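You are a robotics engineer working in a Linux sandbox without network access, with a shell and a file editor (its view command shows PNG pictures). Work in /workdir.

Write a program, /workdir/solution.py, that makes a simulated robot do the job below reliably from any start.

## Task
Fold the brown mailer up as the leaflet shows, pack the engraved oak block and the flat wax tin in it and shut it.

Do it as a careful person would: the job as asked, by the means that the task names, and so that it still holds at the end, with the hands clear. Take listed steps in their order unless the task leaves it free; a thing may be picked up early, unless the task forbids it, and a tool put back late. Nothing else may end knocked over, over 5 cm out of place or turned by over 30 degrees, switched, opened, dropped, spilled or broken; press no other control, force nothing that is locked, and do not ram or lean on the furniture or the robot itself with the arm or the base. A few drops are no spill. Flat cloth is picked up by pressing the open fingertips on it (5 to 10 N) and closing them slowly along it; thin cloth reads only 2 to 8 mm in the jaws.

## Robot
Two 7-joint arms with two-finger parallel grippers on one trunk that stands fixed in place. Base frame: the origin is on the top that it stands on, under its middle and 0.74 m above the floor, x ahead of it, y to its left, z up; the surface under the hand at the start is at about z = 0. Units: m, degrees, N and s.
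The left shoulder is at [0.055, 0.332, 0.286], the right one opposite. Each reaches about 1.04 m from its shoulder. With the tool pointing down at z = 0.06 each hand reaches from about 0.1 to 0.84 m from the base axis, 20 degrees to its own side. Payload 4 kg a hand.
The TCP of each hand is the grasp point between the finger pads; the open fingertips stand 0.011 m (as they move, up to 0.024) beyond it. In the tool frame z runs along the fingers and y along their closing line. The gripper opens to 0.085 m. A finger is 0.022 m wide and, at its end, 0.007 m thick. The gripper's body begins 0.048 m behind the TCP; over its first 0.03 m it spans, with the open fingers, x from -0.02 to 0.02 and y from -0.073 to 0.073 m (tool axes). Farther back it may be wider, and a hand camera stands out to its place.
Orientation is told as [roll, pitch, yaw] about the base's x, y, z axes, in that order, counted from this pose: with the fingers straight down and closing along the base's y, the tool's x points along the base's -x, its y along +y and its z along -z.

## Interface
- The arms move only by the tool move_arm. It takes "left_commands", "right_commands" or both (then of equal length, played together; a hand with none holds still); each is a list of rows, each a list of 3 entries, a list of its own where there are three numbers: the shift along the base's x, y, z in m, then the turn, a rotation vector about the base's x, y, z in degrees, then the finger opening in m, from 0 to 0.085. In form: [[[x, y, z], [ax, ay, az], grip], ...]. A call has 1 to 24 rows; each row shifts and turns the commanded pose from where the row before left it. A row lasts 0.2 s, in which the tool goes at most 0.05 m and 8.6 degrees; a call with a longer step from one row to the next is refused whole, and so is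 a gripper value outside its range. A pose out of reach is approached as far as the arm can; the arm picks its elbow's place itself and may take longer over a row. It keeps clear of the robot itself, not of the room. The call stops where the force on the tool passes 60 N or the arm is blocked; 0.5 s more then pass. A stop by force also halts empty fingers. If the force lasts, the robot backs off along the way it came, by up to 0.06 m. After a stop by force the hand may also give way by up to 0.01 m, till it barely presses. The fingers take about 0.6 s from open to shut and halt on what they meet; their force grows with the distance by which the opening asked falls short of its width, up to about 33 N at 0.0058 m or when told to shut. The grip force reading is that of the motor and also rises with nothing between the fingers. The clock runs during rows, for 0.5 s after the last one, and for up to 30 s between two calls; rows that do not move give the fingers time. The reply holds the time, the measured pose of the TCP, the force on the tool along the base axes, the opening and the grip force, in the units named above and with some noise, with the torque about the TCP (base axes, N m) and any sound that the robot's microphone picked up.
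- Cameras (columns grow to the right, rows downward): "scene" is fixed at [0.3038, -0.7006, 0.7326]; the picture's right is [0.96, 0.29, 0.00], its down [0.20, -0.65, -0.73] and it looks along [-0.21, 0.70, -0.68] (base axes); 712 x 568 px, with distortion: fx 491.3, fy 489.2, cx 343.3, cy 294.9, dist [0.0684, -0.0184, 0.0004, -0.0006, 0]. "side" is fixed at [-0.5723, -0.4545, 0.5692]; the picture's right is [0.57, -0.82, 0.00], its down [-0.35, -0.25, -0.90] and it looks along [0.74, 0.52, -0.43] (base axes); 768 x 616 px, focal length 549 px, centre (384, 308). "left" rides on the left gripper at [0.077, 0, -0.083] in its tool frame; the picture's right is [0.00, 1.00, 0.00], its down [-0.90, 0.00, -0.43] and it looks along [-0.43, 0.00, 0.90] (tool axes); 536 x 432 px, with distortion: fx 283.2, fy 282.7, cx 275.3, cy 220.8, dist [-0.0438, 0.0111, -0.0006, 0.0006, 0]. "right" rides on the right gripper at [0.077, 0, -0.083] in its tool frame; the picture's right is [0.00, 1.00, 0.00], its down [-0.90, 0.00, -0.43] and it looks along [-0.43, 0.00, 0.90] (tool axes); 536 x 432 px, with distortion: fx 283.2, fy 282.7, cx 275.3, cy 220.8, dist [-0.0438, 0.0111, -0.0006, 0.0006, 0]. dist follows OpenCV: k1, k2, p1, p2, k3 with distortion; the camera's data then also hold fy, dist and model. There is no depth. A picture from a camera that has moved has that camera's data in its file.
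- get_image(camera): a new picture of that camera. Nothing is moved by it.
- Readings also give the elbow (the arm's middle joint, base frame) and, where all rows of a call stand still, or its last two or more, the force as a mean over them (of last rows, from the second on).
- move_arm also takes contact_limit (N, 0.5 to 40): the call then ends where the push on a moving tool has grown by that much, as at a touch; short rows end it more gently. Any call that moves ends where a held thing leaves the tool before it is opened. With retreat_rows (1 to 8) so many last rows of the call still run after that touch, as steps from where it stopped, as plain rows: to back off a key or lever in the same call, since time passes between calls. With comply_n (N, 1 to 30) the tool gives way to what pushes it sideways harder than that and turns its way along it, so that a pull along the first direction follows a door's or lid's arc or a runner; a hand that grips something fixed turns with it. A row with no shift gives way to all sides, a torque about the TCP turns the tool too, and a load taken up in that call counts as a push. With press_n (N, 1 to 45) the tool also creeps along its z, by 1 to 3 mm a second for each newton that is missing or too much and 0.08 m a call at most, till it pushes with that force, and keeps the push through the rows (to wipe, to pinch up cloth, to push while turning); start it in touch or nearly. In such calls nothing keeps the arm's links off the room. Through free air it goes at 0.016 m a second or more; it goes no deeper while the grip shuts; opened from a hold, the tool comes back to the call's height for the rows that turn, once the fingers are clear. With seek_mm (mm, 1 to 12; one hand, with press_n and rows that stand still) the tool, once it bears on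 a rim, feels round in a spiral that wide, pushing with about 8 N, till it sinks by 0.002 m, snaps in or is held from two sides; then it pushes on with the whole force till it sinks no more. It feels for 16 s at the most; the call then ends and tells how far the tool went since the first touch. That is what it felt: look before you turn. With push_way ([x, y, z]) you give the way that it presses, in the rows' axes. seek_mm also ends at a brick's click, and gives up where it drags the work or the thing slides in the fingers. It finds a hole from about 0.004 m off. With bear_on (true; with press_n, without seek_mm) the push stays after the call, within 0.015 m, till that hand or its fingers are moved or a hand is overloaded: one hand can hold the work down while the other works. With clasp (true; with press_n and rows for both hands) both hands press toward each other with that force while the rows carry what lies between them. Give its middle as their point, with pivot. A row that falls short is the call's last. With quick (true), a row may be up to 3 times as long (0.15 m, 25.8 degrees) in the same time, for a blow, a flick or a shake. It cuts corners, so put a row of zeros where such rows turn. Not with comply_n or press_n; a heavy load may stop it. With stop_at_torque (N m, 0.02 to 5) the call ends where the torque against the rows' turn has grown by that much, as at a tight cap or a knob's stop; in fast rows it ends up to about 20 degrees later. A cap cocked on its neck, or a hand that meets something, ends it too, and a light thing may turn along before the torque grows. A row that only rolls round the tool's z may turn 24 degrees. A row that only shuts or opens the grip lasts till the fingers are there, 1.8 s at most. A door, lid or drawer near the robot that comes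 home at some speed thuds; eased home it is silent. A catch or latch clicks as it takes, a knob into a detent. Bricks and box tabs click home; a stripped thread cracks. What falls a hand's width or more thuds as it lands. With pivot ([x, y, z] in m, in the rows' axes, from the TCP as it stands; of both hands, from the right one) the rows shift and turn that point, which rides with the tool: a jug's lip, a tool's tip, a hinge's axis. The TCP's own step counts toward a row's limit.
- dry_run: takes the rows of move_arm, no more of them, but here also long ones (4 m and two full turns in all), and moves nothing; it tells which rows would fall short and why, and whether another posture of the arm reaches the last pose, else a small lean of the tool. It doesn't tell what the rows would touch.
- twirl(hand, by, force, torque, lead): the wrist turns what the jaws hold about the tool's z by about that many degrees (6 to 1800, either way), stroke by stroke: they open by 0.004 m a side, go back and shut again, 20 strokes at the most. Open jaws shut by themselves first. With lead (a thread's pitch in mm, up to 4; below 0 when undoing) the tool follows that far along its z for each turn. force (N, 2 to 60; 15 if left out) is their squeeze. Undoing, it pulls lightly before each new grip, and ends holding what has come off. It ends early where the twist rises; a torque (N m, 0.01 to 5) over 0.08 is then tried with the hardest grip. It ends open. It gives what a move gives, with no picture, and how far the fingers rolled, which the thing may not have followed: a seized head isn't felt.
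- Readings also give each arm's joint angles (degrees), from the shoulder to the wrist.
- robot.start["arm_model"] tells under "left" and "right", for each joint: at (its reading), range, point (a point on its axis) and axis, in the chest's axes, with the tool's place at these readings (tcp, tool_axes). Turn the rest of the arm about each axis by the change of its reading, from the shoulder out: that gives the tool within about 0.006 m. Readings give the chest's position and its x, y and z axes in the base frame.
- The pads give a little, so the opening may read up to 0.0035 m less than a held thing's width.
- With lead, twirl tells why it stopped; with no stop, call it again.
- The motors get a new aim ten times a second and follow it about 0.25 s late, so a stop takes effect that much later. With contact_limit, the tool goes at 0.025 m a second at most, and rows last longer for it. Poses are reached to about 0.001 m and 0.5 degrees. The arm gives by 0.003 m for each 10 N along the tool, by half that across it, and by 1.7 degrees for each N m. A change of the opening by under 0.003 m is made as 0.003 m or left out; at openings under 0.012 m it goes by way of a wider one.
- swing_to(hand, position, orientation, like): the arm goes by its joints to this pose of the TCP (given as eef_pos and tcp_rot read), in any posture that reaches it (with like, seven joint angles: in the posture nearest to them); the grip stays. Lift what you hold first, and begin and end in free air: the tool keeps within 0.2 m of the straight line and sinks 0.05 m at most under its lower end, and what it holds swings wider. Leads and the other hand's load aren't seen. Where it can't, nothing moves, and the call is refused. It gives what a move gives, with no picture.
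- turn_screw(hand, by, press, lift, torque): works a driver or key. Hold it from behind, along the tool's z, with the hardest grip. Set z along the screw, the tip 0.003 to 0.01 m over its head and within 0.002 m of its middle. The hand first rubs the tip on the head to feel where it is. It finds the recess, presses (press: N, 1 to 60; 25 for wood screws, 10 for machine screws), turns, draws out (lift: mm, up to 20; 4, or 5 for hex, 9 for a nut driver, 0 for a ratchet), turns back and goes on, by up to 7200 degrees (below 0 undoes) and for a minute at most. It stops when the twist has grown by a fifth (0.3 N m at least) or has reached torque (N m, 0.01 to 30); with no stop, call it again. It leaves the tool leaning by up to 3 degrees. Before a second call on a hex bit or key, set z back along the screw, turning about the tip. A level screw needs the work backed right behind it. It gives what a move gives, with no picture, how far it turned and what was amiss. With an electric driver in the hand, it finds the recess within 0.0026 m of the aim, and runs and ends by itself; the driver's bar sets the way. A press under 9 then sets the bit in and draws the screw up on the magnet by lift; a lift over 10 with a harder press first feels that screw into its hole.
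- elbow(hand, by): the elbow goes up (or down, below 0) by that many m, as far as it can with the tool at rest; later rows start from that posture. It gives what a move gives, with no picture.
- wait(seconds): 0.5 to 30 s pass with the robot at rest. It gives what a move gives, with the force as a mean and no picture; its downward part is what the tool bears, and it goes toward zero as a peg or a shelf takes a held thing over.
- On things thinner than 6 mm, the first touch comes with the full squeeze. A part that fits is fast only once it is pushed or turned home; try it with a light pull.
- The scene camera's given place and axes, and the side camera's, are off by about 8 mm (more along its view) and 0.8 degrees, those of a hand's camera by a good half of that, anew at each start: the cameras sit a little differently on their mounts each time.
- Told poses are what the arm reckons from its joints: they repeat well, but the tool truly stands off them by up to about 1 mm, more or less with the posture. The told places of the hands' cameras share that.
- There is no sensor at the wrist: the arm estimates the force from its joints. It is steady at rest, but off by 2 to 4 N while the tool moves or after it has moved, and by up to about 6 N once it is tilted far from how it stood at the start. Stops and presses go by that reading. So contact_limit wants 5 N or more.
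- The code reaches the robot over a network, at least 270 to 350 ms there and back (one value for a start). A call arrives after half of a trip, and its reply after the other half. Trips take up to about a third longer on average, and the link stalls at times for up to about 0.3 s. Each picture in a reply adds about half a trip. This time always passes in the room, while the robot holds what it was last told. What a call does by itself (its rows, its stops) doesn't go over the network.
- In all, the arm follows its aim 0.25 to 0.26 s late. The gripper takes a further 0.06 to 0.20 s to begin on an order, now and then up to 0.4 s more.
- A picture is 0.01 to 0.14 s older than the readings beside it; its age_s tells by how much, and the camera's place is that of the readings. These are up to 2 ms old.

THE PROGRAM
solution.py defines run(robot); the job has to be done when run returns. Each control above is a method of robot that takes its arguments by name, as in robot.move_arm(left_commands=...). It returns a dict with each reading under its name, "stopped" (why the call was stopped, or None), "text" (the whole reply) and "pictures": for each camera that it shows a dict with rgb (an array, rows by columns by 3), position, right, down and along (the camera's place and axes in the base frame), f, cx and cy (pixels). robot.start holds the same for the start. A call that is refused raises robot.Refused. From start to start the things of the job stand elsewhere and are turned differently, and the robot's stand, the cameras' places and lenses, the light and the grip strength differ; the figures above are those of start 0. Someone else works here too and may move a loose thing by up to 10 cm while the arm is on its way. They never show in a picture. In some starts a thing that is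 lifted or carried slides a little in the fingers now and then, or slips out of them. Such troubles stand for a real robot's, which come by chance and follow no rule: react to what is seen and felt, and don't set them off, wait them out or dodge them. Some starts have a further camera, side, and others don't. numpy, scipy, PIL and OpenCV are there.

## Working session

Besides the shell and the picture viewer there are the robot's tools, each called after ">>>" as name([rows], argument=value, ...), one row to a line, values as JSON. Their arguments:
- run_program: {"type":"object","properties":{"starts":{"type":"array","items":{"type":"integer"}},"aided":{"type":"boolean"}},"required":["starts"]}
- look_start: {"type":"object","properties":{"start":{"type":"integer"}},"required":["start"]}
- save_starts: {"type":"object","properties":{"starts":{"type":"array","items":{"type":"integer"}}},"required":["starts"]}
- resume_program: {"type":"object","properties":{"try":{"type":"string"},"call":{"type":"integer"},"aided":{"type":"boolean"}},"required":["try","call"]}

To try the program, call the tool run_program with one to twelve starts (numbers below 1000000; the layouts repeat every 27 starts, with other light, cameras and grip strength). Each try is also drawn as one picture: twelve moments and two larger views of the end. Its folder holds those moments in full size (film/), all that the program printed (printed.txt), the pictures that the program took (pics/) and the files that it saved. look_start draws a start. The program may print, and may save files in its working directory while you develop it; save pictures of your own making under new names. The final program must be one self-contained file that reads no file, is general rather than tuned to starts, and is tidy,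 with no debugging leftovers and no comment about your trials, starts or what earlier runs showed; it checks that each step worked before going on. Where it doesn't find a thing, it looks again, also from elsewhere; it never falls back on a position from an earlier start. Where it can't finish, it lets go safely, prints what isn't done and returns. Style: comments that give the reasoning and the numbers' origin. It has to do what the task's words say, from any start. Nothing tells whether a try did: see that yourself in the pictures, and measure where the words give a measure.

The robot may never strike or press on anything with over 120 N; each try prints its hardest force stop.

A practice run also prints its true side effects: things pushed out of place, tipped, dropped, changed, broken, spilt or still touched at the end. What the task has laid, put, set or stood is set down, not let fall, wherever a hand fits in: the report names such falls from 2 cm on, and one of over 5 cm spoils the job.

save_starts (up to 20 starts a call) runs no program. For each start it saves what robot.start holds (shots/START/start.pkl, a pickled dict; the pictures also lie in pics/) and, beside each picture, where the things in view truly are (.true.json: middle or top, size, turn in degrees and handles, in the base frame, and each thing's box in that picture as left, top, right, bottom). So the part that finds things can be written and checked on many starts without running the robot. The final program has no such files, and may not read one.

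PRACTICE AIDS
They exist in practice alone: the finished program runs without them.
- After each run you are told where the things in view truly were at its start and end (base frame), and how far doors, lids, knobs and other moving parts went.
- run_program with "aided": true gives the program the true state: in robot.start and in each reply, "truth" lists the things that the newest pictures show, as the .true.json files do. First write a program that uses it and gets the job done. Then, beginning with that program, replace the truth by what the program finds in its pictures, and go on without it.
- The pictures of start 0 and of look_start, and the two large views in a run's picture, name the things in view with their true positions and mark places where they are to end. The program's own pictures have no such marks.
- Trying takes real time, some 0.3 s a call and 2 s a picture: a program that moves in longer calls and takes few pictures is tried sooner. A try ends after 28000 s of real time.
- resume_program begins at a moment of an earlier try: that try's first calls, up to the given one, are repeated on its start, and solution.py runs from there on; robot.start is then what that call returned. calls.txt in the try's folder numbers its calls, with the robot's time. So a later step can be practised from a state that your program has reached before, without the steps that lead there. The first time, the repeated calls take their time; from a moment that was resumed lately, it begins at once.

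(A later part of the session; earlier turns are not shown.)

```bash
cd /workdir; cat final/c_eyes.py
```

```text
# ---------------------------------------------------------------- shapes as the cameras see them

class Slab:
    """An upright prism: its faces, and points along its edges."""

    def __init__(self, outline, height):
        low = np.c_[np.array(outline, float), np.zeros(len(outline))]
        high = low + (0, 0, height)
        after = np.roll(np.arange(len(low)), -1)
        self.corners = np.vstack([low, high])
        self.faces = [np.arange(len(low)), np.arange(len(low)) + len(low)]
        self.faces += [np.array([i, j, j + len(low), i + len(low)]) for i, j in enumerate(after)]
        self.points = np.vstack([np.linspace(a, b, 1 + int(np.linalg.norm(b - a) / 6), endpoint=False)
                                 for ring in (low, high) for a, b in zip(ring, ring[after])])


CARD_SLABS = {name: Slab(panel[3], CARD) for name, panel in PANELS.items()}
ITEM_SLABS = {'block': Slab([(a * BLOCK[0] / 2, b * BLOCK[1] / 2) for a, b in ((1, 1), (-1, 1), (-1, -1), (1, -1))],
                            BLOCK[2]),
              'tin': Slab([TIN[0] / 2 * vec(cosd(a), sind(a)) for a in range(0, 360, 15)], TIN[2])}


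def mailer_shape(place, angles):
    return [(CARD_SLABS[name], place @ frame) for name, frame in folded(angles).items()]


def item_shape(name, place):
    return [(ITEM_SLABS[name], place)]


def edge_points(shape):
    return np.vstack([frame(slab.points) for slab, frame in shape])


def paint(shape, size, to_pixels):
    """The silhouette of a shape, as a mask of that size."""
    mask = np.zeros(size, np.uint8)
    for slab, frame in shape:
        corners = np.round(to_pixels(frame(slab.corners)) * 16).astype(np.int32)
        for face in slab.faces:
            cv2.fillPoly(mask, [corners[face]], 1, shift=4)
    return mask


def grown(mask, by):
    return cv2.distanceTransform((mask == 0).astype(np.uint8), cv2.DIST_L2, 5) <= by


# A plan of the table as far as the arms reach: rows along x, columns along y.
CELL, PLAN_CORNER, PLAN_SIZE = 4.0, vec(-260, -860), (230, 430)


def to_plan(points):
    """(column, row) of the cells under these points."""
    return ((np.asarray(points)[..., :2] - PLAN_CORNER) / CELL)[..., ::-1]


def sample(image, pixels):
    return ndimage.map_coordinates(image, pixels.T[::-1], order=1, mode='nearest')


def footprint(shape):
    return paint(shape, PLAN_SIZE, to_plan) > 0


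class View:
    """A hand camera's picture without its distortion, and what in it the robot hides."""

    def __init__(self, hand, picture, mount, balls):
        self.hand = hand
        self.told = Frame(np.array([picture[axis] for axis in ('right', 'down', 'along')]).T,
                          vec(*picture['position']) * 1000)
        self.camera = self.told @ mount
        self.lens = np.array([[picture['f'], 0, picture['cx']],
                              [0, picture.get('fy', picture['f']), picture['cy']], [0, 0, 1]])
        rgb = cv2.undistort(np.float32(picture['rgb']), self.lens, vec(*picture.get('dist', [0] * 5)))
        # Ratios of the colours do not change with light and shade.
        red, green, blue = np.log(cv2.GaussianBlur(rgb, (0, 0), 0.9) + 6).transpose(2, 0, 1)
        self.warmth, self.greenness = red - blue, green - (red + blue) / 2
        hidden = np.uint8(rgb.max(axis=2) < 12)
        hidden[[0, -1]] = hidden[:, [0, -1]] = 1
        for *centre, radius in balls:
            seen = self.camera.inverse()(centre)
            if seen[2] > 1.5 * radius:
                reach = self.lens[0, 0] * (radius + 4) * np.linalg.norm(seen) / seen[2] ** 2
                cv2.circle(hidden, np.int32(self.pixels(np.array([centre]))[0]), int(reach), 1, -1)
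        self.clear = ~grown(hidden, 3)

    def pixels(self, points, camera=None):
        seen = (camera or self.camera).inverse()(points) @ self.lens.T
        return seen[:, :2] / np.maximum(seen[:, 2:], 20)

    def on_plan(self, image, height=0):
        """The image laid onto the plan, as if all in it were at that height."""
        cells = np.array([[0, CELL, PLAN_CORNER[0]], [CELL, 0, PLAN_CORNER[1]], [0, 0, height]])
        cells[:, 2] -= self.camera.p
        return cv2.warpPerspective(np.float32(image), self.lens @ self.camera.R.T @ cells, PLAN_SIZE[::-1],
                                   flags=cv2.INTER_LINEAR | cv2.WARP_INVERSE_MAP)

    def sort_colours(self, table):
        """Card and oak are 0.47 warmer than the grey table; floor and paper less than 0.2."""
        warmth, greenness = self.warmth - table[0], self.greenness - table[1]
        tint = np.hypot(*(cv2.GaussianBlur(part, (0, 0), 1.5) for part in (warmth, greenness)))
        self.masks = {'brown': (warmth > 0.27) & (greenness < 0.2), 'bare': tint < 0.065,
                      'green': ndimage.binary_fill_holes((greenness > 0.16) & (warmth < 0.3))}
        self.outside = {}
        for colour in ('brown', 'green'):
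            mask = np.uint8(self.masks[colour])
            self.outside[colour] = (cv2.distanceTransform(1 - mask, cv2.DIST_L2, 5)
                                    - cv2.distanceTransform(mask, cv2.DIST_L2, 5) + mask - 0.5)

    def silhouette(self, shape):
        return paint(shape, self.clear.shape, self.pixels)

    def rim(self, shape):
        """Which of the shape's edge points lie on its silhouette, in plain view."""
        pixels = self.pixels(edge_points(shape))
        depth = cv2.distanceTransform(self.silhouette(shape), cv2.DIST_L2, 5)
        return (sample(depth, pixels) < 1.6) & (sample(np.float32(self.clear), pixels) > 0.99)


def fit(views, colour, shape_of, start, slack, cameras_of=None):
    """The numbers with which shape_of(numbers) has the outline that the views show in that colour.

    `slack` is how far each number may be off. The weight of far misses falls from pass to pass, so
    that neighbours of the same colour and things in the way count little in the end."""
    cameras_of = cameras_of or (lambda numbers: [view.camera for view in views])
    numbers = start = np.array(start, float)
    for tolerance in (12, 5, 2, 1):
        for view, camera in zip(views, cameras_of(numbers)):
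            view.camera = camera
        rims = [view.rim(shape_of(numbers)) for view in views]

        def misses(trial):
            points = edge_points(shape_of(trial))
            off = np.concatenate([sample(view.outside[colour], view.pixels(points[rim], camera))
                                  for view, rim, camera in zip(views, rims, cameras_of(trial))])
            return np.r_[tolerance * np.arctan(off / tolerance), 8 * (trial - start) / slack]

        def slopes(trial):
            return np.array([misses(trial + nudge) - misses(trial - nudge)
                             for nudge in np.diag(slack) / 40]).T * 20 / slack

        numbers = optimize.least_squares(misses, numbers, slopes, x_scale=slack, max_nfev=8).x
    return numbers


def misfit(views, shape):
    """In how many pixels the shape and the brown in the pictures disagree."""
    return sum((((view.silhouette(shape) > 0) != view.masks['brown']) & view.clear).sum() for view in views)


def rim_misses(views, shape, moves):
    """For each move of the whole shape, the mean distance in pixels from its rim to a brown outline.

    It is capped at 12, so that things in the way count little; what is out of view counts 8."""
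    points, misses = edge_points(shape), []
    for view in views:
        rim = points[view.rim(shape)][::3]
        chart = np.where(view.clear, np.minimum(abs(view.outside['brown']), 12), 8)
        pixels = view.pixels(np.vstack([move(rim) for move in moves]))
        misses.append(sample(chart, pixels).reshape(len(moves), -1))
    misses = np.hstack(misses)
    return misses.mean(axis=1) if misses.shape[1] > 15 else np.full(len(moves), 12.)


def shares(views, height=0, without=()):
    """For each colour, a plan of the share of the views that show it; 0 where none sees the cell."""
    clear = [view.clear & ~grown(view.silhouette(without), 3) for view in views]
    seen = np.maximum(0.5, sum(view.on_plan(mask, height) for view, mask in zip(views, clear)))
    return {colour: sum(view.on_plan(mask & view.masks[colour], height) for view, mask in zip(views, clear)) / seen
            for colour in views[0].masks}


def search(inside, around, shape_at, yaws):
    """The place where a shape covers most of one plan and is ringed by most of another, and its score."""
    half = int(np.linalg.norm(edge_points(shape_at(Frame())), axis=1).max() / CELL) + 8
    inside, around = (cv2.copyMakeBorder(np.float32(plan), *[half] * 4, cv2.BORDER_CONSTANT) for plan in (inside, around))
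    best = (None, -np.inf)
    for yaw in yaws:
        body = paint(shape_at(flat(0, 0, yaw)), (2 * half + 1,) * 2, lambda points: points[:, 1::-1] / CELL + half)
        ring = grown(body, 7) & ~grown(body, 2)
        score = sum(cv2.matchTemplate(plan, np.float32(part / part.sum()), cv2.TM_CCORR)
                    for plan, part in ((inside, body), (around, ring)))
        cell = np.unravel_index(score.argmax(), score.shape)
        if score[cell] > best[1]:
            best = flat(*(PLAN_CORNER + CELL * vec(*cell)), yaw), score[cell]
    return best


def numbers_of(place):
    return [*place.p[:2], place.yaw]


class Eyes:
    """Finds the things in the hand cameras' pictures."""

    def __init__(self, arms):
        self.arms = arms
        self.mount = {hand: Frame() for hand in SIDE}   # how each camera sits off its told place
        self.table = {}                                 # the table's colour in each camera

    def view(self, hand):
        picture = self.arms.robot.get_image(camera=hand)['pictures'][hand]
        view = View(hand, picture, self.mount[hand], np.vstack([TRUNK] + [self.arms.balls(h) for h in SIDE]))
        if hand in self.table:
            view.sort_colours(self.table[hand])
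        return view

    def learn_table(self, views):
        """Before the shoulders lie the blank and the table, which is the bluer of the two."""
        near = footprint([(Slab([(60, -400), (270, -400), (270, 400), (60, 400)], 0), Frame())])
        for hand in SIDE:
            own = [view for view in views if view.hand == hand]
            warmth, greenness = np.hstack([[view.on_plan(part)[near & (view.on_plan(view.clear) > 0.99)]
                                            for part in (view.warmth, view.greenness)] for view in own])
            grey = warmth < np.percentile(warmth, 10) + 0.15
            self.table[hand] = np.median(warmth[grey]), np.median(greenness[grey])
            for view in own:
                view.sort_colours(self.table[hand])

    def find_blank(self, views):
        """Finds the flat blank anywhere. Seen from several sides, it also shows how the cameras sit."""
        plan = shares(views)
        place, score = search(plan['brown'] - plan['bare'], -plan['brown'],
                              lambda at: mailer_shape(at, {}), range(0, 360, 4))
        if score < 0.6:   # 1 if all of it is brown and nothing round it is
            return None

        def mounts(numbers):
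            return {hand: Frame(turn(part[3:]), part[:3]) for hand, part in zip(SIDE, numbers[3:].reshape(2, 6))}

        # The mounts are said to be off by about 4.5 mm and 0.45 degrees.
        slack = vec(20, 20, 5, *[4.5, 4.5, 4.5, 0.45, 0.45, 0.45] * 2)
        numbers = fit(views, 'brown', lambda n: mailer_shape(flat(*n[:3]), {}), numbers_of(place) + [0] * 12, slack,
                      lambda n: [view.told @ mounts(n)[view.hand] for view in views])
        self.mount = mounts(numbers)
        return flat(*numbers[:3])

    @staticmethod
    def follow_mailer(views, place, angles, loose):
        """The mailer's place and the angles of its loose panels, starting from what is believed.

        If that does not match the pictures, it has been moved: shifts up to 120 mm are tried."""
        def parts(numbers):
            return flat(*numbers[:3]), {**angles, **dict(zip(loose, numbers[3:]))}

        def fitted(start):
            numbers = fit(views, 'brown', lambda n: mailer_shape(*parts(n)),
                          numbers_of(start) + [angles[name] for name in loose], vec(20, 20, 5, *[8] * len(loose)))
            return rim_misses(views, mailer_shape(*parts(numbers)), [Frame()])[0], *parts(numbers)

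        best = fitted(place)
        if best[0] > 2.5:
            shifts = range(-120, 121, 10)
            trials = [place @ flat(*move) for move in itertools.product(shifts, shifts, range(-30, 31, 6))]
            misses = rim_misses(views, mailer_shape(place, angles), [trial @ place.inverse() for trial in trials])
            best = min([best] + [fitted(trials[i]) for i in np.argsort(misses)[:3]], key=lambda found: found[0])
        if best[0] > 5:
            raise Trouble('the mailer is not to be made out in the pictures')
        return best[1:]

    @staticmethod
    def find_item(name, views, mailer):
        """Where the block or the tin lies, or None. Oak cannot be told from the mailer behind it."""
        colour, yaws = ('brown', range(0, 180, 6)) if name == 'block' else ('green', [0])
        plan = shares(views, height=14, without=mailer if name == 'block' else ())
        place, score = search(plan[colour], plan['bare'] - plan[colour], lambda at: item_shape(name, at), yaws)
        if score < (1.1 if name == 'block' else 0.7):   # 1 for its colour, and 1 more for bare table all round
            return None
        return flat(*fit(views, colour, lambda n: item_shape(name, flat(*n)), numbers_of(place), vec(20, 20, 20)))
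```

```bash
cd /workdir; cat final/d_plan.py final/dbg.py final/harness.py
```

```text
# ---------------------------------------------------------------- where the work is done

# Both hands reach the strip before the mast, 0.15 to 0.3 m out. The mailer is brought there and
# shifted from step to step, so that no wrist has to come nearer to its shoulder than it can.
FRONT_STAND = flat(185, 130, 18)   # the front edge is clear of the mast
BACK_STAND = flat(150, 130, 27)    # no part of the hand behind the flat lid is over 0.5 m out
FOLD_STAND = flat(222, -45)
BOX_STAND = flat(222, 20)
TUCK_STAND = flat(212, 55)
WATCH = pose(310, 260, 330, 0, 0, 70)   # an idle left hand looks on from here
LOOKOUTS = (pose(270, 520, 400, 0, 0, 0), pose(300, 150, 400, 0, 0, 0),
            pose(230, 190, 300, 0, 0, -75), pose(220, 170, 300, 0, 0, 90))
MORE_LOOKOUTS = (pose(330, 330, 400, 0, 0, 110), pose(120, 640, 400, 0, 0, 20), pose(380, 420, 400, 0, 0, -100))


def side_stand(side, x, y):
    """For work on one side, the mailer stands toward the other."""
    return flat(x, -side * y)


def between(start, end, share, turned):
    return flat(*(start.p + share * (end.p - start.p))[:2], start.yaw + share * turned)


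def straight_way(start, end):
    return [between(start, end, share, wrap(end.yaw - start.yaw)) for share in np.linspace(0, 1, 9)]


def clear_way(start, end):
    """A way for the mailer on which its raised front wall and its side panels stay before the trunk.

    A half turn goes anticlockwise: the lid then swings out on the right."""
    turned = (end.yaw - start.yaw + 90) % 360 - 90
    wall = flat(-HALF_DEPTH, 0)
    raised = np.vstack([beads((-HALF_DEPTH - lean, -150, z), (-HALF_DEPTH - lean, 150, z), 14)
                        for lean, z in ((3, 15), (13, 55))])
    corners = [(u, v, 0) for u in (-56, 56) for v in (-244, 244)]
    way = [start]
    for share in np.linspace(0, 1, 9 + int(abs(turned) / 6))[1:-1]:
        place = between(start @ wall, end @ wall, share, turned) @ wall.inverse()
        while gap(np.c_[place(raised[:, :3]), raised[:, 3]], TRUNK) < 8 or place(corners)[:, 0].min() < -5:
            place = place.shifted(3, 0, 0)
        way.append(place)
    return way + [end]


def pinch_at(v, camera, z=5, lean_v=0):
    """Fingers astride the front wall. Deep down they also hold the base flat."""
    return pose(-HALF_DEPTH, v, z, 0, lean_v, camera)


def pinch_reach(hand, grip, way):
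    """How many places far this pinch takes the mailer along a way."""
    if not (feasible(hand, way[0] @ grip, 55) and feasible(hand, way[0] @ grip.shifted(-7, 0, 130), 85)):
        return 0
    return len(list(itertools.takewhile(lambda place: feasible(hand, place @ grip, 40), way)))


def plan_pinch(way):
    """The hand and the pinch that take the mailer farthest along a way, and how many places far."""
    options = [(hand, pinch_at(v, camera)) for v in (25, -25, 0, 50, -50, 75, -75)
               for hand in ('right', 'left') for camera in (90, -90)]
    return max(((*option, pinch_reach(*option, way)) for option in options), key=lambda plan: plan[2])


def behind(name, angles, point, R):
    """The fingertips against the outside of a folded panel, at a point of the flat blank."""
    panel = folded(angles)[name]
    sides = np.clip(-4 * panel.R[:, 2] @ R[:, :2], -1, 1)
    return Frame(R, panel((*point, 0)) + R[:, :2] @ (sides * PAD))


def front_arc(v, camera, lean):
    """No finger gets under flat card. So its side bears on the cut edge, 7 mm too near the crease,
    and takes the edge up by friction; from 70 degrees on it pushes on the wall's face."""
    keys = [pose(-132.5, v, -1.2, 0, 0, camera)]
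    for angle in range(5, 91, 5):
        bite, under = np.interp(angle, (0, 20, 50, 70), (7, 8, 6, 0)), np.interp(angle, (0, 25, 50, 70), (2.7, 4, 6, 14))
        keys.append(pose(bite - HALF_DEPTH - PAD[0] - WALL * cosd(angle) - 1.5 * sind(angle), v,
                         1.5 + WALL * sind(angle) - under, 0, 0, camera))
    return keys + [behind('front', {'front': angle}, (-HALF_DEPTH - 52, v), aim(lean * (angle - 90) / 43, 0, camera))
                   for angle in range(98, 134, 7)]


def plan_front(box):
    """(holder, its pose, lifter, its keys) for the front wall where the blank lies, or None.

    Both work on one line across the crease; off it, the push would turn the blank."""
    plans = []
    for lifter, v in itertools.product(SIDE, (25, -25, 55, -55)):
        holder, arcs, presses = OTHER[lifter], [], []
        for camera, lean in itertools.product((180, 0), (0, -15, -30)):
            keys = front_arc(v, camera, lean)
            outmost = [box @ key for key in (keys[0].shifted(-16, 0, 0), keys[18], keys[-1])]
            if all(feasible(lifter, key) for key in outmost) and feasible(lifter, outmost[0].shifted(0, 0, 130), 85):
                arcs.append((abs(lean) / 2, keys, np.vstack([arm_balls(lifter, key) for key in outmost])))
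        for u, lean_u, lean_v, camera in itertools.product((5, 25, 45), (0, 14, 28), (0, 12, -12), (90, -90, 0)):
            press = pose(u, v, CARD, lean_u, lean_v, camera)
            if arcs and feasible(holder, box @ press) and feasible(holder, box @ press.shifted(0, 0, 130), 85):
                presses.append((lean_u / 2 + abs(lean_v) + u / 5, press, arm_balls(holder, box @ press)))
        for (effort, keys, swept), (more, press, balls) in itertools.product(arcs, presses):
            if (apart := gap(swept, balls)) > 15:
                plans.append((effort + more + abs(v) / 10 - min(apart, 40), (holder, press, lifter, keys)))
    return min(plans, key=lambda plan: plan[0])[1] if plans else None


# ---------------------------------------------------------------- the block and the tin

ITEM_WIDTH = {'block': BLOCK[1], 'tin': TIN[0]}
ITEM_HOVER = 110.
# In the box: where each goes, and the bearings that the camera may have. The open knuckles span
# 126 mm and the box is 117 deep, so the fingers close across the box or on a diagonal.
BERTHS = {'block': ((0, -27), (180,)), 'tin': ((-3, 38), (135, -135))}


def grasps(name, place, leans):
    """Poses that take an item by its sides. They lean about the closing line, so the pads lie flat."""
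    cameras = (place.yaw, place.yaw + 180) if name == 'block' else sorted(range(0, 360, 15), key=lambda a: a % 90)
    return [flat(*place.p[:2], camera) @ pose(0, 0, 3 + PAD[0] * abs(sind(lean)) / 2, lean, 0, 0)
            for lean in leans for camera in cameras]


def fence(table):
    """Points where the table that was seen ends ahead. What stands there, like the leaflet, is
    taken to lean back by half its height; the hands never go further out than 505 mm."""
    first = int((240 - PLAN_CORNER[0]) / CELL)
    ends = 240 + CELL * np.argmin(ndimage.binary_closing(table, iterations=5)[first:], axis=0)
    return np.array([(min(505, max(280, x) + z / 2), PLAN_CORNER[1] + CELL * column, z, 0)
                     for column, x in list(enumerate(ends))[::7] for z in range(10, 400, 45)])


def item_way(hand, grasp, goal, box, turned, pace, limit):
    """Carries low, in an arc round the shoulder that is cut off at x = limit.

    The hand turns `pace` times as fast as it goes. A standing box is entered over a side wall."""
    stops = [grasp.p[:2], goal]
    if box is not None:
        stops.insert(1, box((-20, np.copysign(210, box.inverse()(grasp.p)[1]), 0))[:2])
    centre = SHOULDER[:2] * (1, SIDE[hand])
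    for share in np.linspace(0, 1, 21):
        heading, radius = (np.interp(share, np.linspace(0, 1, len(stops)), [measure(stop - centre) for stop in stops])
                           for measure in (bearing, np.linalg.norm))
        outmost = max(limit, grasp.p[0] - 600 * share, goal[0] - 600 * (1 - share)) - centre[0]
        point = centre + min(radius, outmost / max(cosd(heading), 0.01)) * vec(cosd(heading), sind(heading))
        lift = 32 if box is None else np.interp(np.linalg.norm(point - box.p[:2]), (190, 230), (88, 32))
        yield eased(hand, Frame(turn([0, 0, min(1, share * pace) * turned]) @ grasp.R, (*point, grasp.p[2] + lift)))


def plan_transfer(name, place, goals, leans, obstacles, box, skip):
    """(hand, grasp, keys, last pose) for the first goal (point, camera bearings) that a hand can serve.

    The `skip` best grasps come last, so that one that has failed is not tried again and again."""
    opening, radius = ITEM_WIDTH[name] + 7, np.linalg.norm(ITEM_SLABS[name].corners[0])

    def reachable(hand, tip, opening):
        return all(feasible(hand, at, opening, obstacles[hand]) for at in (tip, tip.backed(ITEM_HOVER)))

    def checked(hand, way):
        keys = []
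        for key in way:
            if not feasible(hand, key, opening, obstacles[hand]):
                return None
            if keys and (abs(posture(hand, key) - posture(hand, keys[-1])).max() > 90
                         or gap(np.array([[*key.p, radius]]), TRUNK) < -60 / len(keys) ** 2):
                return None
            keys.append(key)
        return keys

    picks = [(hand, grasp) for hand in SIDE for grasp in itertools.islice(
        (grasp for grasp in grasps(name, place, leans) if reachable(hand, grasp, 85)), 4)]
    picks.sort(key=lambda pick: round(pick[1].R[2, 2], 2))
    for (point, cameras), (hand, grasp) in itertools.product(goals, picks[skip:] + picks[:skip]):
        for turned in sorted((wrap(camera - grasp.yaw) for camera in cameras), key=abs):
            end = Frame(turn([0, 0, turned]) @ grasp.R, (*point, grasp.p[2]))
            if not reachable(hand, end, opening):
                continue
            for style in itertools.product((turned, turned - np.copysign(360, turned)), (1, 2), (280, 240, 200)):
                if keys := checked(hand, item_way(hand, grasp, point, box, *style)):
                    return hand, grasp, keys, end
    return None


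# ---------------------------------------------------------------- the folds, for the left side

BACK_LINE = 25.   # v of both hands at the flat lid: it keeps the holder off the mast


def lid_edge(angle, radius, under):
    """The side of the fingers on the tuck's cut edge, which is 248 from the back crease when flat."""
    return pose(HALF_DEPTH + radius * cosd(angle) + PAD[0], BACK_LINE, 1.5 + radius * sind(angle) - under)


# Up and over with the lid's far end. The way stays under that end even if only the lid's own hinge gives.
LID_SWEEP = [pose(u, BACK_LINE, z, lean) for u, z, lean in (
    (335, 5, 0), (317, 5, 0), (316, 23, 0), (305, 62, 0), (286, 96, 0), (259, 122, 0), (228, 140, 0), (193, 150, 5),
    (152, 152, 12), (112, 148, 18), (72, 140, 22))]


def back_stand(back):
    """Where the mailer stands at this angle of the back wall: the hand at the lid keeps its distance."""
    return between(BACK_STAND, FOLD_STAND, np.interp(back, (30, 100), (0, 1)), FOLD_STAND.yaw - BACK_STAND.yaw)


# Round the front ear's crease, to 145 degrees.
FRONT_EAR = [pose(u, v, 32, 0, lean, 30) for u, v, lean in (
    (-86, 144, 0), (-76, 144, 0), (-54, 145, 0), (-30, 131, 0), (-17, 113, 6), (-15, 93, 9), (-26, 71, 12))]
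# The back ear stands under the lid's wing. The hand reaches in low from the side and hooks it round,
# while the holder shifts the mailer (x, y) so that the hand stays in one place.
BACK_EAR = [((x, y), pose(*key)) for x, y, *key in (
    (195, 50, 60, 210, 100, 14, 20, 70), (168, 38, 120, 200, 60, 3, 36, 100), (168, 38, 120, 185, 18, 0, 40, 100),
    (168, 38, 120, 122, 16, 0, 40, 100), (188, 47, 98, 134, 16, 0, 40, 98), (208, 55, 77, 142, 16, 3, 39, 92),
    (226, 63, 52, 143, 16, 7, 34, 78), (232, 66, 32, 132, 16, 6, 28, 62), (232, 66, 20, 113, 15, 2, 22, 60),
    (232, 66, 19, 93, 14, -1, 16, 60), (232, 66, 29, 69, 13, -4, 12, 60))]
# The path of the side panel's free end as its three creases fold together, with the opening: shut
# fingers lift it upright, then the inner finger rolls it over while the outer one backs the wall.
SIDE_WALL = [(pose(*key), opening) for *key, opening in (
    (-9.5, 222.4, 30.3, 20, 31, 65, 0), (-9.2, 200.3, 61.9, 19, 29, 45, 0), (0, 173.3, 85.2, 16, 27, 25, 0),
    (0, 142.8, 103.8, 13, 25, 8, 0), (0, 107.5, 112.3, 10, 25, 0, 0), (0, 81.3, 104.3, 6, 25, 0, 20),
    (0, 78.5, 79.4, 6, 25, 0, 50), (0, 79, 53.6, 6, 25, 0, 66), (0, 80.6, 36.2, 4, 22, 0, 57),
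    (0, 85.7, 28.7, 2, 17, 0, 45), (0, 86, 10, 0, 4, 0, 42))]


def tray(**angles):
    """The panels' frames once the walls stand."""
    return folded({'back': 90, **{name.replace('_', ' '): angle for name, angle in angles.items()}})


def wing_grip(lid, wing, back=90, camera=-1, radius=84):
    """The wing between the pads, `radius` up the lid. The hand comes down along the lid, leaning 10
    degrees out, with its camera on the inner (-1) or outer side (1)."""
    panel = tray(back=back, lid=lid, left_wing=wing)['left wing']
    return panel @ Frame(axes((-cosd(10), -sind(10), 0), (0, camera, 0)), (LID_HINGE + radius, 128, CARD / 2))


def crank_grip(back, slope):
    """The grip that cranks the back wall: near the lid's hinge, or the load would pry the fingers open."""
    return wing_grip(slope - back, 0, back, camera=1, radius=56)


def tuck_grip(lid, tuck):
    return tray(lid=lid, tuck=tuck)['tuck'] @ Frame(axes((-1, 0, 0), (0, -1, 0)), (TUCK_HINGE + 28, 30, CARD / 2))


def corner_hold(lid, wing, lean_u, lean_v, radius, opening=48):
    """Open fingers astride the corner of lid and wing, one pad's edge on each, `radius` up the lid."""
    R, panels = aim(lean_u, lean_v, 45), tray(lid=lid, left_wing=wing)
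    rows, sums = [], []
    for panel in (panels['lid'], panels['left wing']):
        normal = -panel.R[:, 2]
        finger = R[:, 1] * np.sign(normal @ R[:, 1]) * opening / 2
        rows.append(normal)
        sums.append(normal @ (panel((200, 92, 0)) - finger + shortfall(opening) * R[:, 2])
                    + PAD[0] * abs(normal @ R[:, 0]))
    rows.append(panels['lid'].R[:, 0])
    sums.append(rows[2] @ (panels['lid']((LID_HINGE + radius, 0, 0)) - finger))
    return Frame(R, np.linalg.solve(rows, sums)), opening


def nose_hold(lid, tuck, down_tuck, up_lid, over_lid=0):
    """Open fingers astride the tuck's crease: one pad on the lid, the other on the tuck."""
    panels = tray(lid=lid, tuck=tuck)
    on_lid, on_tuck = panels['lid']((LID_HINGE + up_lid, 0, -over_lid)), panels['tuck']((TUCK_HINGE + down_tuck, 0, 0))
    opening, across = np.linalg.norm(on_lid - on_tuck), unit(on_lid - on_tuck)
    R = axes((across[2], 0, -across[0]), (0, 1, 0))
    return Frame(R, (on_lid + on_tuck) / 2).backed(-shortfall(opening)), opening


np.set_printoptions(suppress=True,precision=1,linewidth=200)
SHORT={'front wall':'front','back wall':'back','lid':'lid','tuck flap':'tuck'}
for a in SIDE:
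    for k,v in(('front ear','front ear'),('back ear','back ear'),('outer wall','outer'),('wall top','top'),('inner wall','inner'),('lid wing','wing')): SHORT[a+' '+k]=a+' '+v
class Truth:
    def __init__(s,robot): s.robot=robot; s.ang={}; s.things={}; s.M=None
    def take(s,lst):
        th={x['name']:x for x in lst}; s.things.update(th); s.new={}
        for k,x in th.items():
            if 'now' in x and k[13:] in SHORT: s.new[SHORT[k[13:]]]=x['now']
        s.ang.update(s.new); m=th.get('brown mailer')
        if m:
            yaw=m['yaw']+90; c=vec(*m['centre'])*1000
            A=[(0,0)];B=[c[:2]]
            for k,x in th.items():
                if 'pivot' in x and k[13:] in('left outer wall','right outer wall','back wall','front wall'):
                    A.append(PANELS[SHORT[k[13:]]][1]); B.append(vec(*x['pivot'][:2])*1000)
            A=np.array(A,float);B=np.array(B)
            s.M=flat(*(B-A@turn([0,0,yaw])[:2,:2].T).mean(0),yaw)
        return s.M
    def __call__(s,cam='scene'): return s.take(s.robot.get_image(camera=cam)['truth'])
def fm(M): return f'({M.p[0]:.1f},{M.p[1]:.1f},{M.yaw:.1f})'
def st(arms,M,h,tag=''):
    r=arms.reply; T=arms.measured(h)
    print(tag,h[0],r['t'],M.inverse()(T.p),'F',M.R.T@vec(*r[h+'_force']),'g',round(arms.width(h),1),'q',[round(x) for x in r[h+'_joint angles']],r['stopped'] or '')
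import pickle, base64, zlib, time, traceback
class Counted:
    def __init__(s,robot): s.r=robot; s.n=0; s.start=robot.start; s.Refused=robot.Refused; s.truth=Truth(robot); s.t=robot.start['t']
    def __getattr__(s,k):
        def f(**kw):
            s.n+=1; r=getattr(s.r,k)(**kw); s.t=r.get('t',s.t)
            if r.get('truth') and k=='get_image': s.truth.take(r['truth'])
            if r.get('stopped') or 'heard' in r.get('text','') or 'out of reach' in r.get('text',''):
                LOG(f'   call {s.n} {k}:',str(r.get('stopped'))[:110],[l for l in r['text'].split('\n') if l.startswith('heard')])
            if k in('move_arm','wait'):
                F={h:vec(*r[h+'_force']) for h in SIDE}
                if max(np.linalg.norm(x) for x in F.values())>32: LOG(f'   call {s.n} force',F)
            return r
        return f
def LOG(*a):
    with open('log.txt','a') as f: print(*a,file=f)
def fa(A,keys=None): return ' '.join(f"{''.join(w[0] for w in k.split()) if ' ' in k else k}={A[k]:.0f}" for k in (keys or A) if k in A and (keys or abs(A[k])>4))
KEEP=('box','angles','loose','items','table','holder','grip')
def dump(job):
    fr=lambda x:('F',x.R.tolist(),x.p.tolist()) if isinstance(x,Frame) else {k:fr(v) for k,v in x.items()} if isinstance(x,dict) else x
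    return fr({'job':{k:getattr(job,k) for k in KEEP+tuple(k for k in vars(job) if k not in KEEP+('arms','eyes') and not callable(getattr(job,k)))},'mount':job.eyes.mount,'table':job.eyes.table,'at':job.arms.at,'opening':job.arms.opening})
def undump(job,d):
    fr=lambda x:Frame(np.array(x[1]),x[2]) if isinstance(x,tuple) and len(x)==3 and isinstance(x[0],str) else {k:fr(v) for k,v in x.items()} if isinstance(x,dict) else x
    d=fr(d); vars(job).update(d['job']); job.eyes.mount=d['mount']; job.eyes.table=d['table']; job.arms.at=d['at']; job.arms.opening=d['opening']
def run(robot):
    rb=Counted(robot); job=Job(rb); T=rb.truth; first=0; cnt=[0]
    for (t,k),blob in sorted(RESUME.items(),key=lambda x:abs(x[0][0]-robot.start['t']))[:1]:
        if abs(t-robot.start['t'])<5: undump(job,pickle.loads(zlib.decompress(base64.b64decode(blob)))); first=k
    view=job.eyes.view
    def view2(hand):
        v=view(hand); v.n=rb.n
        with open(f'view_{rb.n:03d}.pkl','wb') as f: pickle.dump(dict(hand=hand,balls=np.vstack([TRUNK]+[job.arms.balls(h) for h in SIDE]),state=dump(job)|{'job':{k:x for k,x in dump(job)['job'].items() if k!='table'}},pic={k:x for k,x in rb.last.items() if k!='rgb'},jpg=cv2.imencode('.png',np.uint8(rb.last['rgb']))[1],truth=(T.M and numbers_of(T.M),dict(T.ang),{k:x for k,x in T.things.items() if k.startswith(('engr','flat'))})),f)
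        return v
    gi=rb.get_image
    def get_image(**kw): r=gi(**kw); rb.last=r['pictures'][kw['camera']]; return r
    rb.get_image=get_image; job.eyes.view=view2
    def report(tag):
        s=f' {tag} c{rb.n} t{rb.t:.0f} {fm(job.box)} {fa(job.angles,job.loose) if job.loose else ""}'
        if T.M: e=T.M.inverse()@job.box; s+=f' | err{fm(e)} true {fa(T.ang)}'
        LOG(s)
    look=job.look
    def look2(*a,**k):
        t=time.process_time()
        try: return look(*a,**k)
        finally: report(f'look {"".join(h[0] for h in a)} {time.process_time()-t:.0f}s')
    job.look=look2; measure=job.measure
    def measure2(v,o):
        measure(v,o); LOG('  measured',fa(job.angles,list(o[0])),'| true',fa(T.ang,list(o[0])))
    job.measure=measure2; fi=job.eyes.find_item
    def fi2(name,v,m):
        r=fi(name,v,m); x=T.things.get({'block':'engraved oak block','tin':'flat wax tin'}[name])
        LOG('  item',name,f'c{rb.n}',r and fm(r),x and f"| true {vec(*x['centre'])*1000} {x['yaw']}"); return r
    job.eyes.find_item=fi2
    for nm in('draw_blank','pinch','park','carry','lift_lid'):
        def w(*a,f=getattr(job,nm),nm=nm):
            LOG(f' >{nm} c{rb.n}',*([a[0],a[1].p,round(a[1].yaw)] if nm=='pinch' else [fm(a[-1])] if nm=='carry' else a)); return f(*a)
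        setattr(job,nm,w)
    global print
    bo=job.back_off
    def back_off():
        LOG('!! trouble at call',rb.n,traceback.format_exc(limit=0).strip() if False else ''); cnt[0]+=1
        if cnt[0]>MAXTROUBLE: raise SystemExit
        bo()
    job.back_off=back_off
    try:
      for k,(what,step) in enumerate(job.steps()):
        if k<first: continue
        LOG(f'== {k} {what} call {rb.n} t {rb.t}')
        pickle.dump((rb.t,dump(job)),open(f'state_{k}.pkl','wb'))
        if k>=first+NSTEPS or k>LAST: break
        if not job.attempt(what,step): LOG('GAVE UP'); break
        if k==0: report('found')
      else: print('DONE')
    except SystemExit: pass
    except Exception: LOG(traceback.format_exc()); print(traceback.format_exc()[-600:])
    LOG('end call',rb.n,'t',rb.t)
```

```bash
cd /workdir; sed -n 1,380p final/e_job.py
```

```text
# ---------------------------------------------------------------- the job

def placed(box, keys, side=1):
    """Keys in the mailer's frame, each a pose or (pose, opening), as keys for that side's hand."""
    return [(box @ key[0].on_side(side), key[1]) if isinstance(key, tuple) else box @ key.on_side(side)
            for key in keys]


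def apart(one, other):
    """How far two places differ: mm, with a degree as the 2 mm it makes at the mailer's side."""
    return np.linalg.norm((one.p - other.p)[:2]) + 2 * abs(wrap(one.yaw - other.yaw))


class Job:
    def __init__(self, robot):
        self.arms = Arms(robot)
        self.eyes = Eyes(self.arms)
        self.box = None      # the mailer's place
        self.angles = {}     # its folds
        self.loose = []      # the raised panels that nothing holds at their angle
        self.items = {}      # where the block and the tin lie on the table; None for one that is lost
        self.table = None    # the plan's cells that are table, with nothing else on it
        self.holder = self.grip = None   # the hand that pinches the front wall, and its pose on the mailer
        self.troubles = 0    # in the present step

    # ------------------------------------------------------------ looking

    def shape(self):
        return mailer_shape(self.box, self.angles)

    def rest(self, *hands, off=None):
        """Lifts hands to where they see the mailer and leave the other hand room over it, or over `off`."""
        work = off or self.box or Frame()
        for hand in hands or SIDE:
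            side = SIDE[hand]
            watch = WATCH.shifted(0, np.clip(side * work.p[1] - 20, 0, 220), 0).on_side(side)
            if np.linalg.norm(self.arms.at[hand].p - watch.p) > 25:
                self.arms.travel(hand, watch, 85)

    def look(self, *hands, expect=None):
        """Measures the mailer anew. With `expect`, it is trouble if it is not where it was."""
        views = [self.eyes.view(hand) for hand in hands or SIDE]
        before = self.box
        self.box, self.angles = self.eyes.follow_mailer(views, self.box, self.angles, self.loose)
        if expect and apart(before, self.box) > expect:
            raise Trouble('the mailer has moved')
        if self.holder:
            # The pads tell the wall's plane better than a picture does. Along it, it may have slid.
            self.check_pinch()
            held = self.arms.at[self.holder] @ self.grip.inverse()
            slid = held.inverse()(self.box.p)[1]
            self.box, self.grip = flat(*held((0, slid, 0))[:2], held.yaw), self.grip.shifted(0, -slid, 0)
        return views

    def measure(self, views, options):
        """Takes, of several sets of angles, the one whose silhouette suits the pictures best."""
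        self.angles = min(({**self.angles, **option} for option in options),
                          key=lambda angles: misfit(views, mailer_shape(self.box, angles)))

    def approach(self, hand, hover, side=1):
        """Goes over the work and looks once more, since things may be moved while the arm travels."""
        self.arms.travel(hand, eased(hand, self.box @ hover.on_side(side)), 85)
        other = OTHER[hand]
        return self.look(hand, *[other] * int(self.arms.at[other].p[2] > 100), expect=20)

    def survey(self, lookouts):
        self.arms.play({hand: [(self.arms.at[hand].at_height(360), 85)] for hand in SIDE})
        views = []
        for lookout in lookouts:
            for hand, side in SIDE.items():
                self.arms.swing(hand, lookout.on_side(side))
            views += [self.eyes.view(hand) for hand in SIDE]
        return views

    def find_things(self):
        views = self.survey(LOOKOUTS)
        self.eyes.learn_table(views)
        self.box = self.eyes.find_blank(views) or self.eyes.find_blank(views + self.survey(MORE_LOOKOUTS))
        if not self.box:
            raise Trouble('the mailer is not in sight')
        self.items = {name: self.eyes.find_item(name, views, self.shape()) for name in ITEM_WIDTH}
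        things = self.shape() + [part for name in self.items for part in item_shape(name, self.place_of(name))]
        self.table = (shares(views)['bare'] > 0.5) | grown(footprint(things), 4)

    def place_of(self, name):
        """Where an item lies. One that is lost is looked for, from other places too."""
        views = []
        for lookouts in (LOOKOUTS, MORE_LOOKOUTS):
            if not self.items[name]:
                views += self.survey(lookouts)
                self.items[name] = self.eyes.find_item(name, views, self.shape())
        if not self.items[name]:
            raise Trouble(f'the {name} is not in sight')
        return self.items[name]

    # ------------------------------------------------------------ holding and moving the mailer

    def work(self, hand, keys, side=1, **options):
        return self.arms.move(hand, *placed(self.box, keys, side), **options)

    def both(self, keys, **options):
        return self.arms.play({hand: placed(self.box, keys, side) for hand, side in SIDE.items()}, **options)

    def hold_down(self, hand, press):
        """Shut fingers on the base; 11 mm past the touch the arm's give makes about 25 N."""
        self.approach(hand, press.shifted(0, 0, 130))
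        self.work(hand, [(press.shifted(0, 0, 130), 0), press.shifted(0, 0, 12)])
        if not self.arms.lower(hand, 20):
            raise Trouble('felt nothing to press on')
        self.arms.move(hand, self.arms.at[hand].shifted(0, 0, -11), step=5)

    def pinch(self, hand, grip):
        """Takes the front wall. It leans out by up to 20 degrees, so the fingers start further out."""
        self.let_go()
        self.rest(OTHER[hand])
        self.approach(hand, grip.shifted(-7, 0, 130))
        self.work(hand, [(grip.shifted(-8, 0, 0).at_height(100), 55)])
        if not self.work(hand, [grip.shifted(-5, 0, 35), grip], contact_limit=12):
            raise Trouble('the fingers met something on their way over the front wall')
        self.arms.grip(hand, 0)
        self.holder, self.grip = hand, grip
        self.angles['front'] = 90
        self.check_pinch()

    def check_pinch(self):
        if not 1.2 < self.arms.width(self.holder) < 2 * CARD:
            raise Trouble('the front wall is not between the fingers')

    def carry(self, *places):
        self.arms.move(self.holder, *[place @ self.grip for place in places], step=15)
        self.box = places[-1]
        self.check_pinch()

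    def let_go(self):
        if self.holder:
            hand, self.holder = self.holder, None
            self.arms.grip(hand, 40)
            self.work(hand, [self.grip.shifted(-4, 0, 0).at_height(110)])
            self.rest(hand)

    def bring(self, stand):
        """Takes the mailer to a stand by its front wall, with a new pinch where the wrist runs out."""
        for _ in range(4):
            if apart(self.box, stand) < 10:
                return
            self.let_go()
            way = clear_way(self.box, stand)
            hand, grip, reach = plan_pinch(way)
            if reach < 2:
                break
            self.pinch(hand, grip)
            self.carry(*way[1:reach])
            self.let_go()
            self.look()
        if apart(self.box, stand) > 10:
            raise Trouble('could not bring the mailer to where it can be worked on')

    def leave_at(self, stand):
        if self.holder:
            self.rest(OTHER[self.holder], off=stand)
            self.carry(stand)
            self.let_go()
        self.bring(stand)

    def hold_at(self, hand, grip, stand):
        """Ends with that pinch at that stand."""
        if self.holder != hand or not np.allclose(self.grip.p, grip.p, atol=15):
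            way = clear_way(self.box, stand)[:-2]   # the stands themselves are chosen to be just in reach
            if pinch_reach(hand, grip, way) < len(way):
                self.leave_at(stand)
            self.pinch(hand, grip)
        self.carry(*clear_way(self.box, stand)[1:])

    def cramped(self):
        """Whether the blank's front wall lies flat and too near the trunk to be raised there."""
        if self.angles.get('front', 0) > 20 or abs(self.box.yaw) > 90:
            return False
        edge = beads(self.box((-112, -140, 15)), self.box((-112, 140, 15)), 16)
        return gap(edge, TRUNK) < 0 or not plan_front(self.box)

    def draw_blank(self):
        """Slides the flat blank from under the mast, a finger in each notch between ear and wing.

        Fingers that only press on the card slip on it as easily as it slips on the table."""
        way = straight_way(self.box, FRONT_STAND)

        def finger(hand, place, u, v, z):
            tip = eased(hand, place @ pose(u, v, z, 0, 0, 180 * (hand == 'right')).on_side(SIDE[hand]))
            return tip.shifted(0, 0, abs(tip.R[2, :2]) @ PAD)

        def fingers(*keys, step=15):
            self.arms.play({hand: [(finger(hand, *key), 0) for key in keys] for hand in SIDE}, step)

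        for hand in SIDE:
            self.arms.travel(hand, finger(hand, self.box, 146, 152, 130), 85)
        self.look(expect=20)
        fingers((self.box, 146, 152, 130), (self.box, 146, 152, 12), step=30)
        fingers((self.box, 146, 152, -2), (self.box, 138.3, 133, -2), step=6)
        fingers(*[(place, 138.3, 133, -2) for place in way[1:]], step=8)
        self.box = FRONT_STAND
        fingers((self.box, 143, 145, -1), (self.box, 143, 145, 100))
        self.rest()
        self.look()

    # ------------------------------------------------------------ the block and the tin

    def bench(self):
        """The cells that the blank and the fingers round it will pass over."""
        if self.loose == ['lid']:   # it is a box by now
            return grown(footprint(self.shape()), 70 / CELL)
        places = [side_stand(side, x, y) for side in (1, -1) for x, y in ((168, 38), (232, 66))]
        shapes = [mailer_shape(place, {'front': 76, 'back': 76}) for place in places]
        if 'back' not in self.angles:
            start = self.box
            if self.cramped():
                shapes += [mailer_shape(place, {}) for place in straight_way(start, FRONT_STAND)]
                start = FRONT_STAND
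            shapes += [mailer_shape(place, {'front': 76}) for place in clear_way(start, BACK_STAND)]
        return grown(footprint(sum(shapes, [])), 28 / CELL)

    def obstacles(self, name):
        """For each hand, what it has to keep off while it moves this item."""
        raised = edge_points([part for panel, part in zip(PANELS, self.shape())
                              if panel.endswith(('lid', 'tuck', 'wing'))])[::3]
        balls = [TRUNK, fence(self.table), np.c_[raised, np.zeros(len(raised))][raised[:, 2] > 30]]
        balls += [beads(place((-25 * (other == 'block'), 0, 0)), place((25 * (other == 'block'), 0, 0)), 28)
                  for other, place in self.items.items() if other != name and place]
        return {hand: np.vstack(balls + [self.arms.balls(OTHER[hand]) + (0, 0, 0, ARM_GAP)]) for hand in SIDE}

    def park(self, name):
        """Sets an item down on bare table off the bench, if possible where it can be taken from straight above."""
        place = self.place_of(name)
        others = [part for other, at in self.items.items() if other != name and at for part in item_shape(other, at)]
        taken = self.bench() | grown(footprint(others), 30 / CELL)   # with room for the fingers
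        free = ndimage.binary_closing(self.table, iterations=2) & ~taken
        room = cv2.distanceTransform(np.uint8(free), cv2.DIST_L2, 5) * CELL
        spots = PLAN_CORNER + 7 * CELL * np.argwhere(room[::7, ::7] > np.linalg.norm(ITEM_SLABS[name].corners[0]) + 12)

        def awkwardness(spot):
            upright = any(all(feasible(hand, pose(*spot, 3, 0, 0, camera), 85) for camera in (0, 90 * side))
                          for hand, side in SIDE.items())
            return np.linalg.norm(spot - place.p[:2]) + 2000 * (not upright)

        goals = [(spot, range(0, 360, 45)) for spot in sorted(spots[(spots[:, 0] > -60) & (spots[:, 0] < 290)],
                                                              key=awkwardness)]
        set_down = self.transfer(name, goals, (0, 10, -10, 20, -20, 30, -30, 40, -40), into=None)
        if not set_down:
            raise Trouble(f'found no place for the {name} that a hand can take it to')
        self.items[name] = set_down

    def transfer(self, name, goals, leans, into):
        """Picks an item up and sets it down at one of the goals. Returns its new place, or None if
        no hand can do that."""
        arms, place = self.arms, self.place_of(name)
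        self.rest(off=place)
        plan = plan_transfer(name, place, goals, leans, self.obstacles(name), into, self.troubles)
        if not plan:
            return None
        hand, grasp, keys, end = plan
        goal = end @ grasp.inverse() @ place
        arms.travel(hand, grasp.backed(ITEM_HOVER), 85)
        seen = self.items[name] = self.eyes.find_item(name, [self.eyes.view(hand)], self.shape())
        if seen:
            seen = flat(*seen.p[:2], place.yaw + (name == 'block') * wrap(2 * (seen.yaw - place.yaw)) / 2)
        if not seen or apart(seen, place) > 25:
            raise Trouble(f'the {name} is no longer where it was')
        grasp = seen @ place.inverse() @ grasp
        arms.move(hand, grasp.backed(45))
        if not arms.move(hand, grasp, contact_limit=10):
            raise Trouble(f'the fingers met something on their way down to the {name}')
        arms.grip(hand, 0)
        self.items[name] = None

        def check_grasp():
            if abs(arms.width(hand) - ITEM_WIDTH[name]) > 6:
                raise Trouble(f'the {name} is not in the fingers')

        def set_down(tip):
            arms.move(hand, tip.at_height(arms.at[hand].p[2]))
            arms.move(hand, tip.shifted(0, 0, -4), step=5, contact_limit=8)
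            check_grasp()
            return arms.at[hand].p[2] < tip.p[2] + 12

        def release():
            arms.grip(hand, ITEM_WIDTH[name] + 7)
            arms.move(hand, arms.at[hand].backed(ITEM_HOVER))

        check_grasp()
        arms.move(hand, *keys)
        check_grasp()
        if into:
            self.look(OTHER[hand])
            end = self.box @ into.inverse() @ end
        if (into and apart(self.box, into) > 30) or not set_down(end):
            arms.move(hand, *keys[::-1])
            set_down(grasp)
            release()
            self.items[name] = seen
            raise Trouble(f'the {name} did not go into its place')
        release()
        self.rest()
        return goal

    def clear_bench(self):
        for name in self.items:
            if (footprint(item_shape(name, self.place_of(name))) & self.bench()).any():
                self.park(name)

    def pack(self, name):
        self.leave_at(BOX_STAND)
        (u, v), cameras = BERTHS[name]
        for _ in range(2):
            goals = [(self.box((u, v, 0))[:2], [self.box.yaw + camera for camera in cameras])]
            if self.transfer(name, goals, (0, 6, -6), into=self.box):
                del self.items[name]
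                return
            self.park(name)   # it lies where it can only be taken at a slant
        raise Trouble(f'no hand can take the {name} into the mailer')

    # ------------------------------------------------------------ the folds

    def raise_front(self):
        self.clear_bench()
        self.rest()
        for _ in range(3):
            if self.cramped():
                self.draw_blank()
        plan = plan_front(self.box)
        if not plan:
            raise Trouble('the hands cannot get at the front wall')
        holder, press, lifter, keys = plan
        self.hold_down(holder, press)
        outside = keys[0].shifted(-15, 0, 0)
        self.approach(lifter, outside.shifted(0, 0, 130))
        self.work(lifter, [(outside.shifted(0, 0, 130), 0), outside.at_height(12)])
        self.work(lifter, [outside], step=5)
        self.work(lifter, keys, step=7)
        self.arms.wait(3)
        away = Frame(keys[-1].R, (-100, keys[-1].p[1], 54))
        self.work(lifter, [away, away.at_height(130)])
        self.rest(lifter)
        self.work(holder, [press.shifted(0, 0, 100)])
        self.rest()
        self.angles['front'], self.loose = 76, ['front']
        self.measure(self.look(), [{'front': angle} for angle in range(0, 100, 5)])
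        if self.angles['front'] < 60:
            raise Trouble('the front wall did not stay up')

    def lift_lid(self):
        """Takes the tuck's edge up by friction, as at the front wall. That leaves the edge a little
        off the table, so that the finger can then go deeper and sweep it over."""
        outside = lid_edge(0, 258, 0)
        self.approach('left', outside.at_height(130))
        self.work('left', [(outside.at_height(130), 0), outside.at_height(10)])
        # Where the lid hangs over the table's edge, the finger can go below it.
        self.arms.lower('left', 24)
        under = 2.5 - self.arms.at['left'].p[2]
        self.work('left', [lid_edge(0, 256, under), lid_edge(0, 244, under)], step=5)
        self.work('left', [lid_edge(angle, radius, under + 0.5 * (angle > 2)) for angle, radius in (
            (1, 244), (2, 244), (5, 244), (10, 243.3), (15, 242.3), (20, 240.7), (24, 239.3), (28, 238))], step=12)
        self.work('left', [lid_edge(*key) for key in ((20, 245, 3), (12, 252, 3), (6, 262, 3))], step=20)

    def sweep_lid(self):
        """Folds the lid over to about 115 degrees, from where it springs back to about 55."""
        end = folded(self.angles)['tuck']((TUCK_HINGE + 62, 0, 0))
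        keys = [key for key in LID_SWEEP if key.p[2] > end[2] - 40]
        self.work('left', [keys[0].shifted(max(0, end[0] + 25 - keys[0].p[0]), 0, 0)] + keys, step=22)
        self.work('left', LID_SWEEP[-2:-6:-1] + [pose(300, BACK_LINE, 150)], step=30)
        self.rest('left')
        self.measure([self.eyes.view('left')], [{'lid': angle} for angle in range(0, 90, 4)])
        self.loose = ['front', 'lid']

    def pinch_flap(self, grips, reach, what):
        """Slides open fingers `reach` mm along standing flaps and shuts them. `grips` are by hand."""
        for hand, grip in grips.items():
            self.arms.travel(hand, grip.backed(reach), 70)
        if not self.arms.play({hand: [grip] for hand, grip in grips.items()}, contact_limit=8):
            raise Trouble(f'the fingers met something on their way over {what}')
        self.arms.play({hand: [(grip, 0)] for hand, grip in grips.items()})
        if not all(1.2 < self.arms.width(hand) < 2 * CARD for hand in grips):
```

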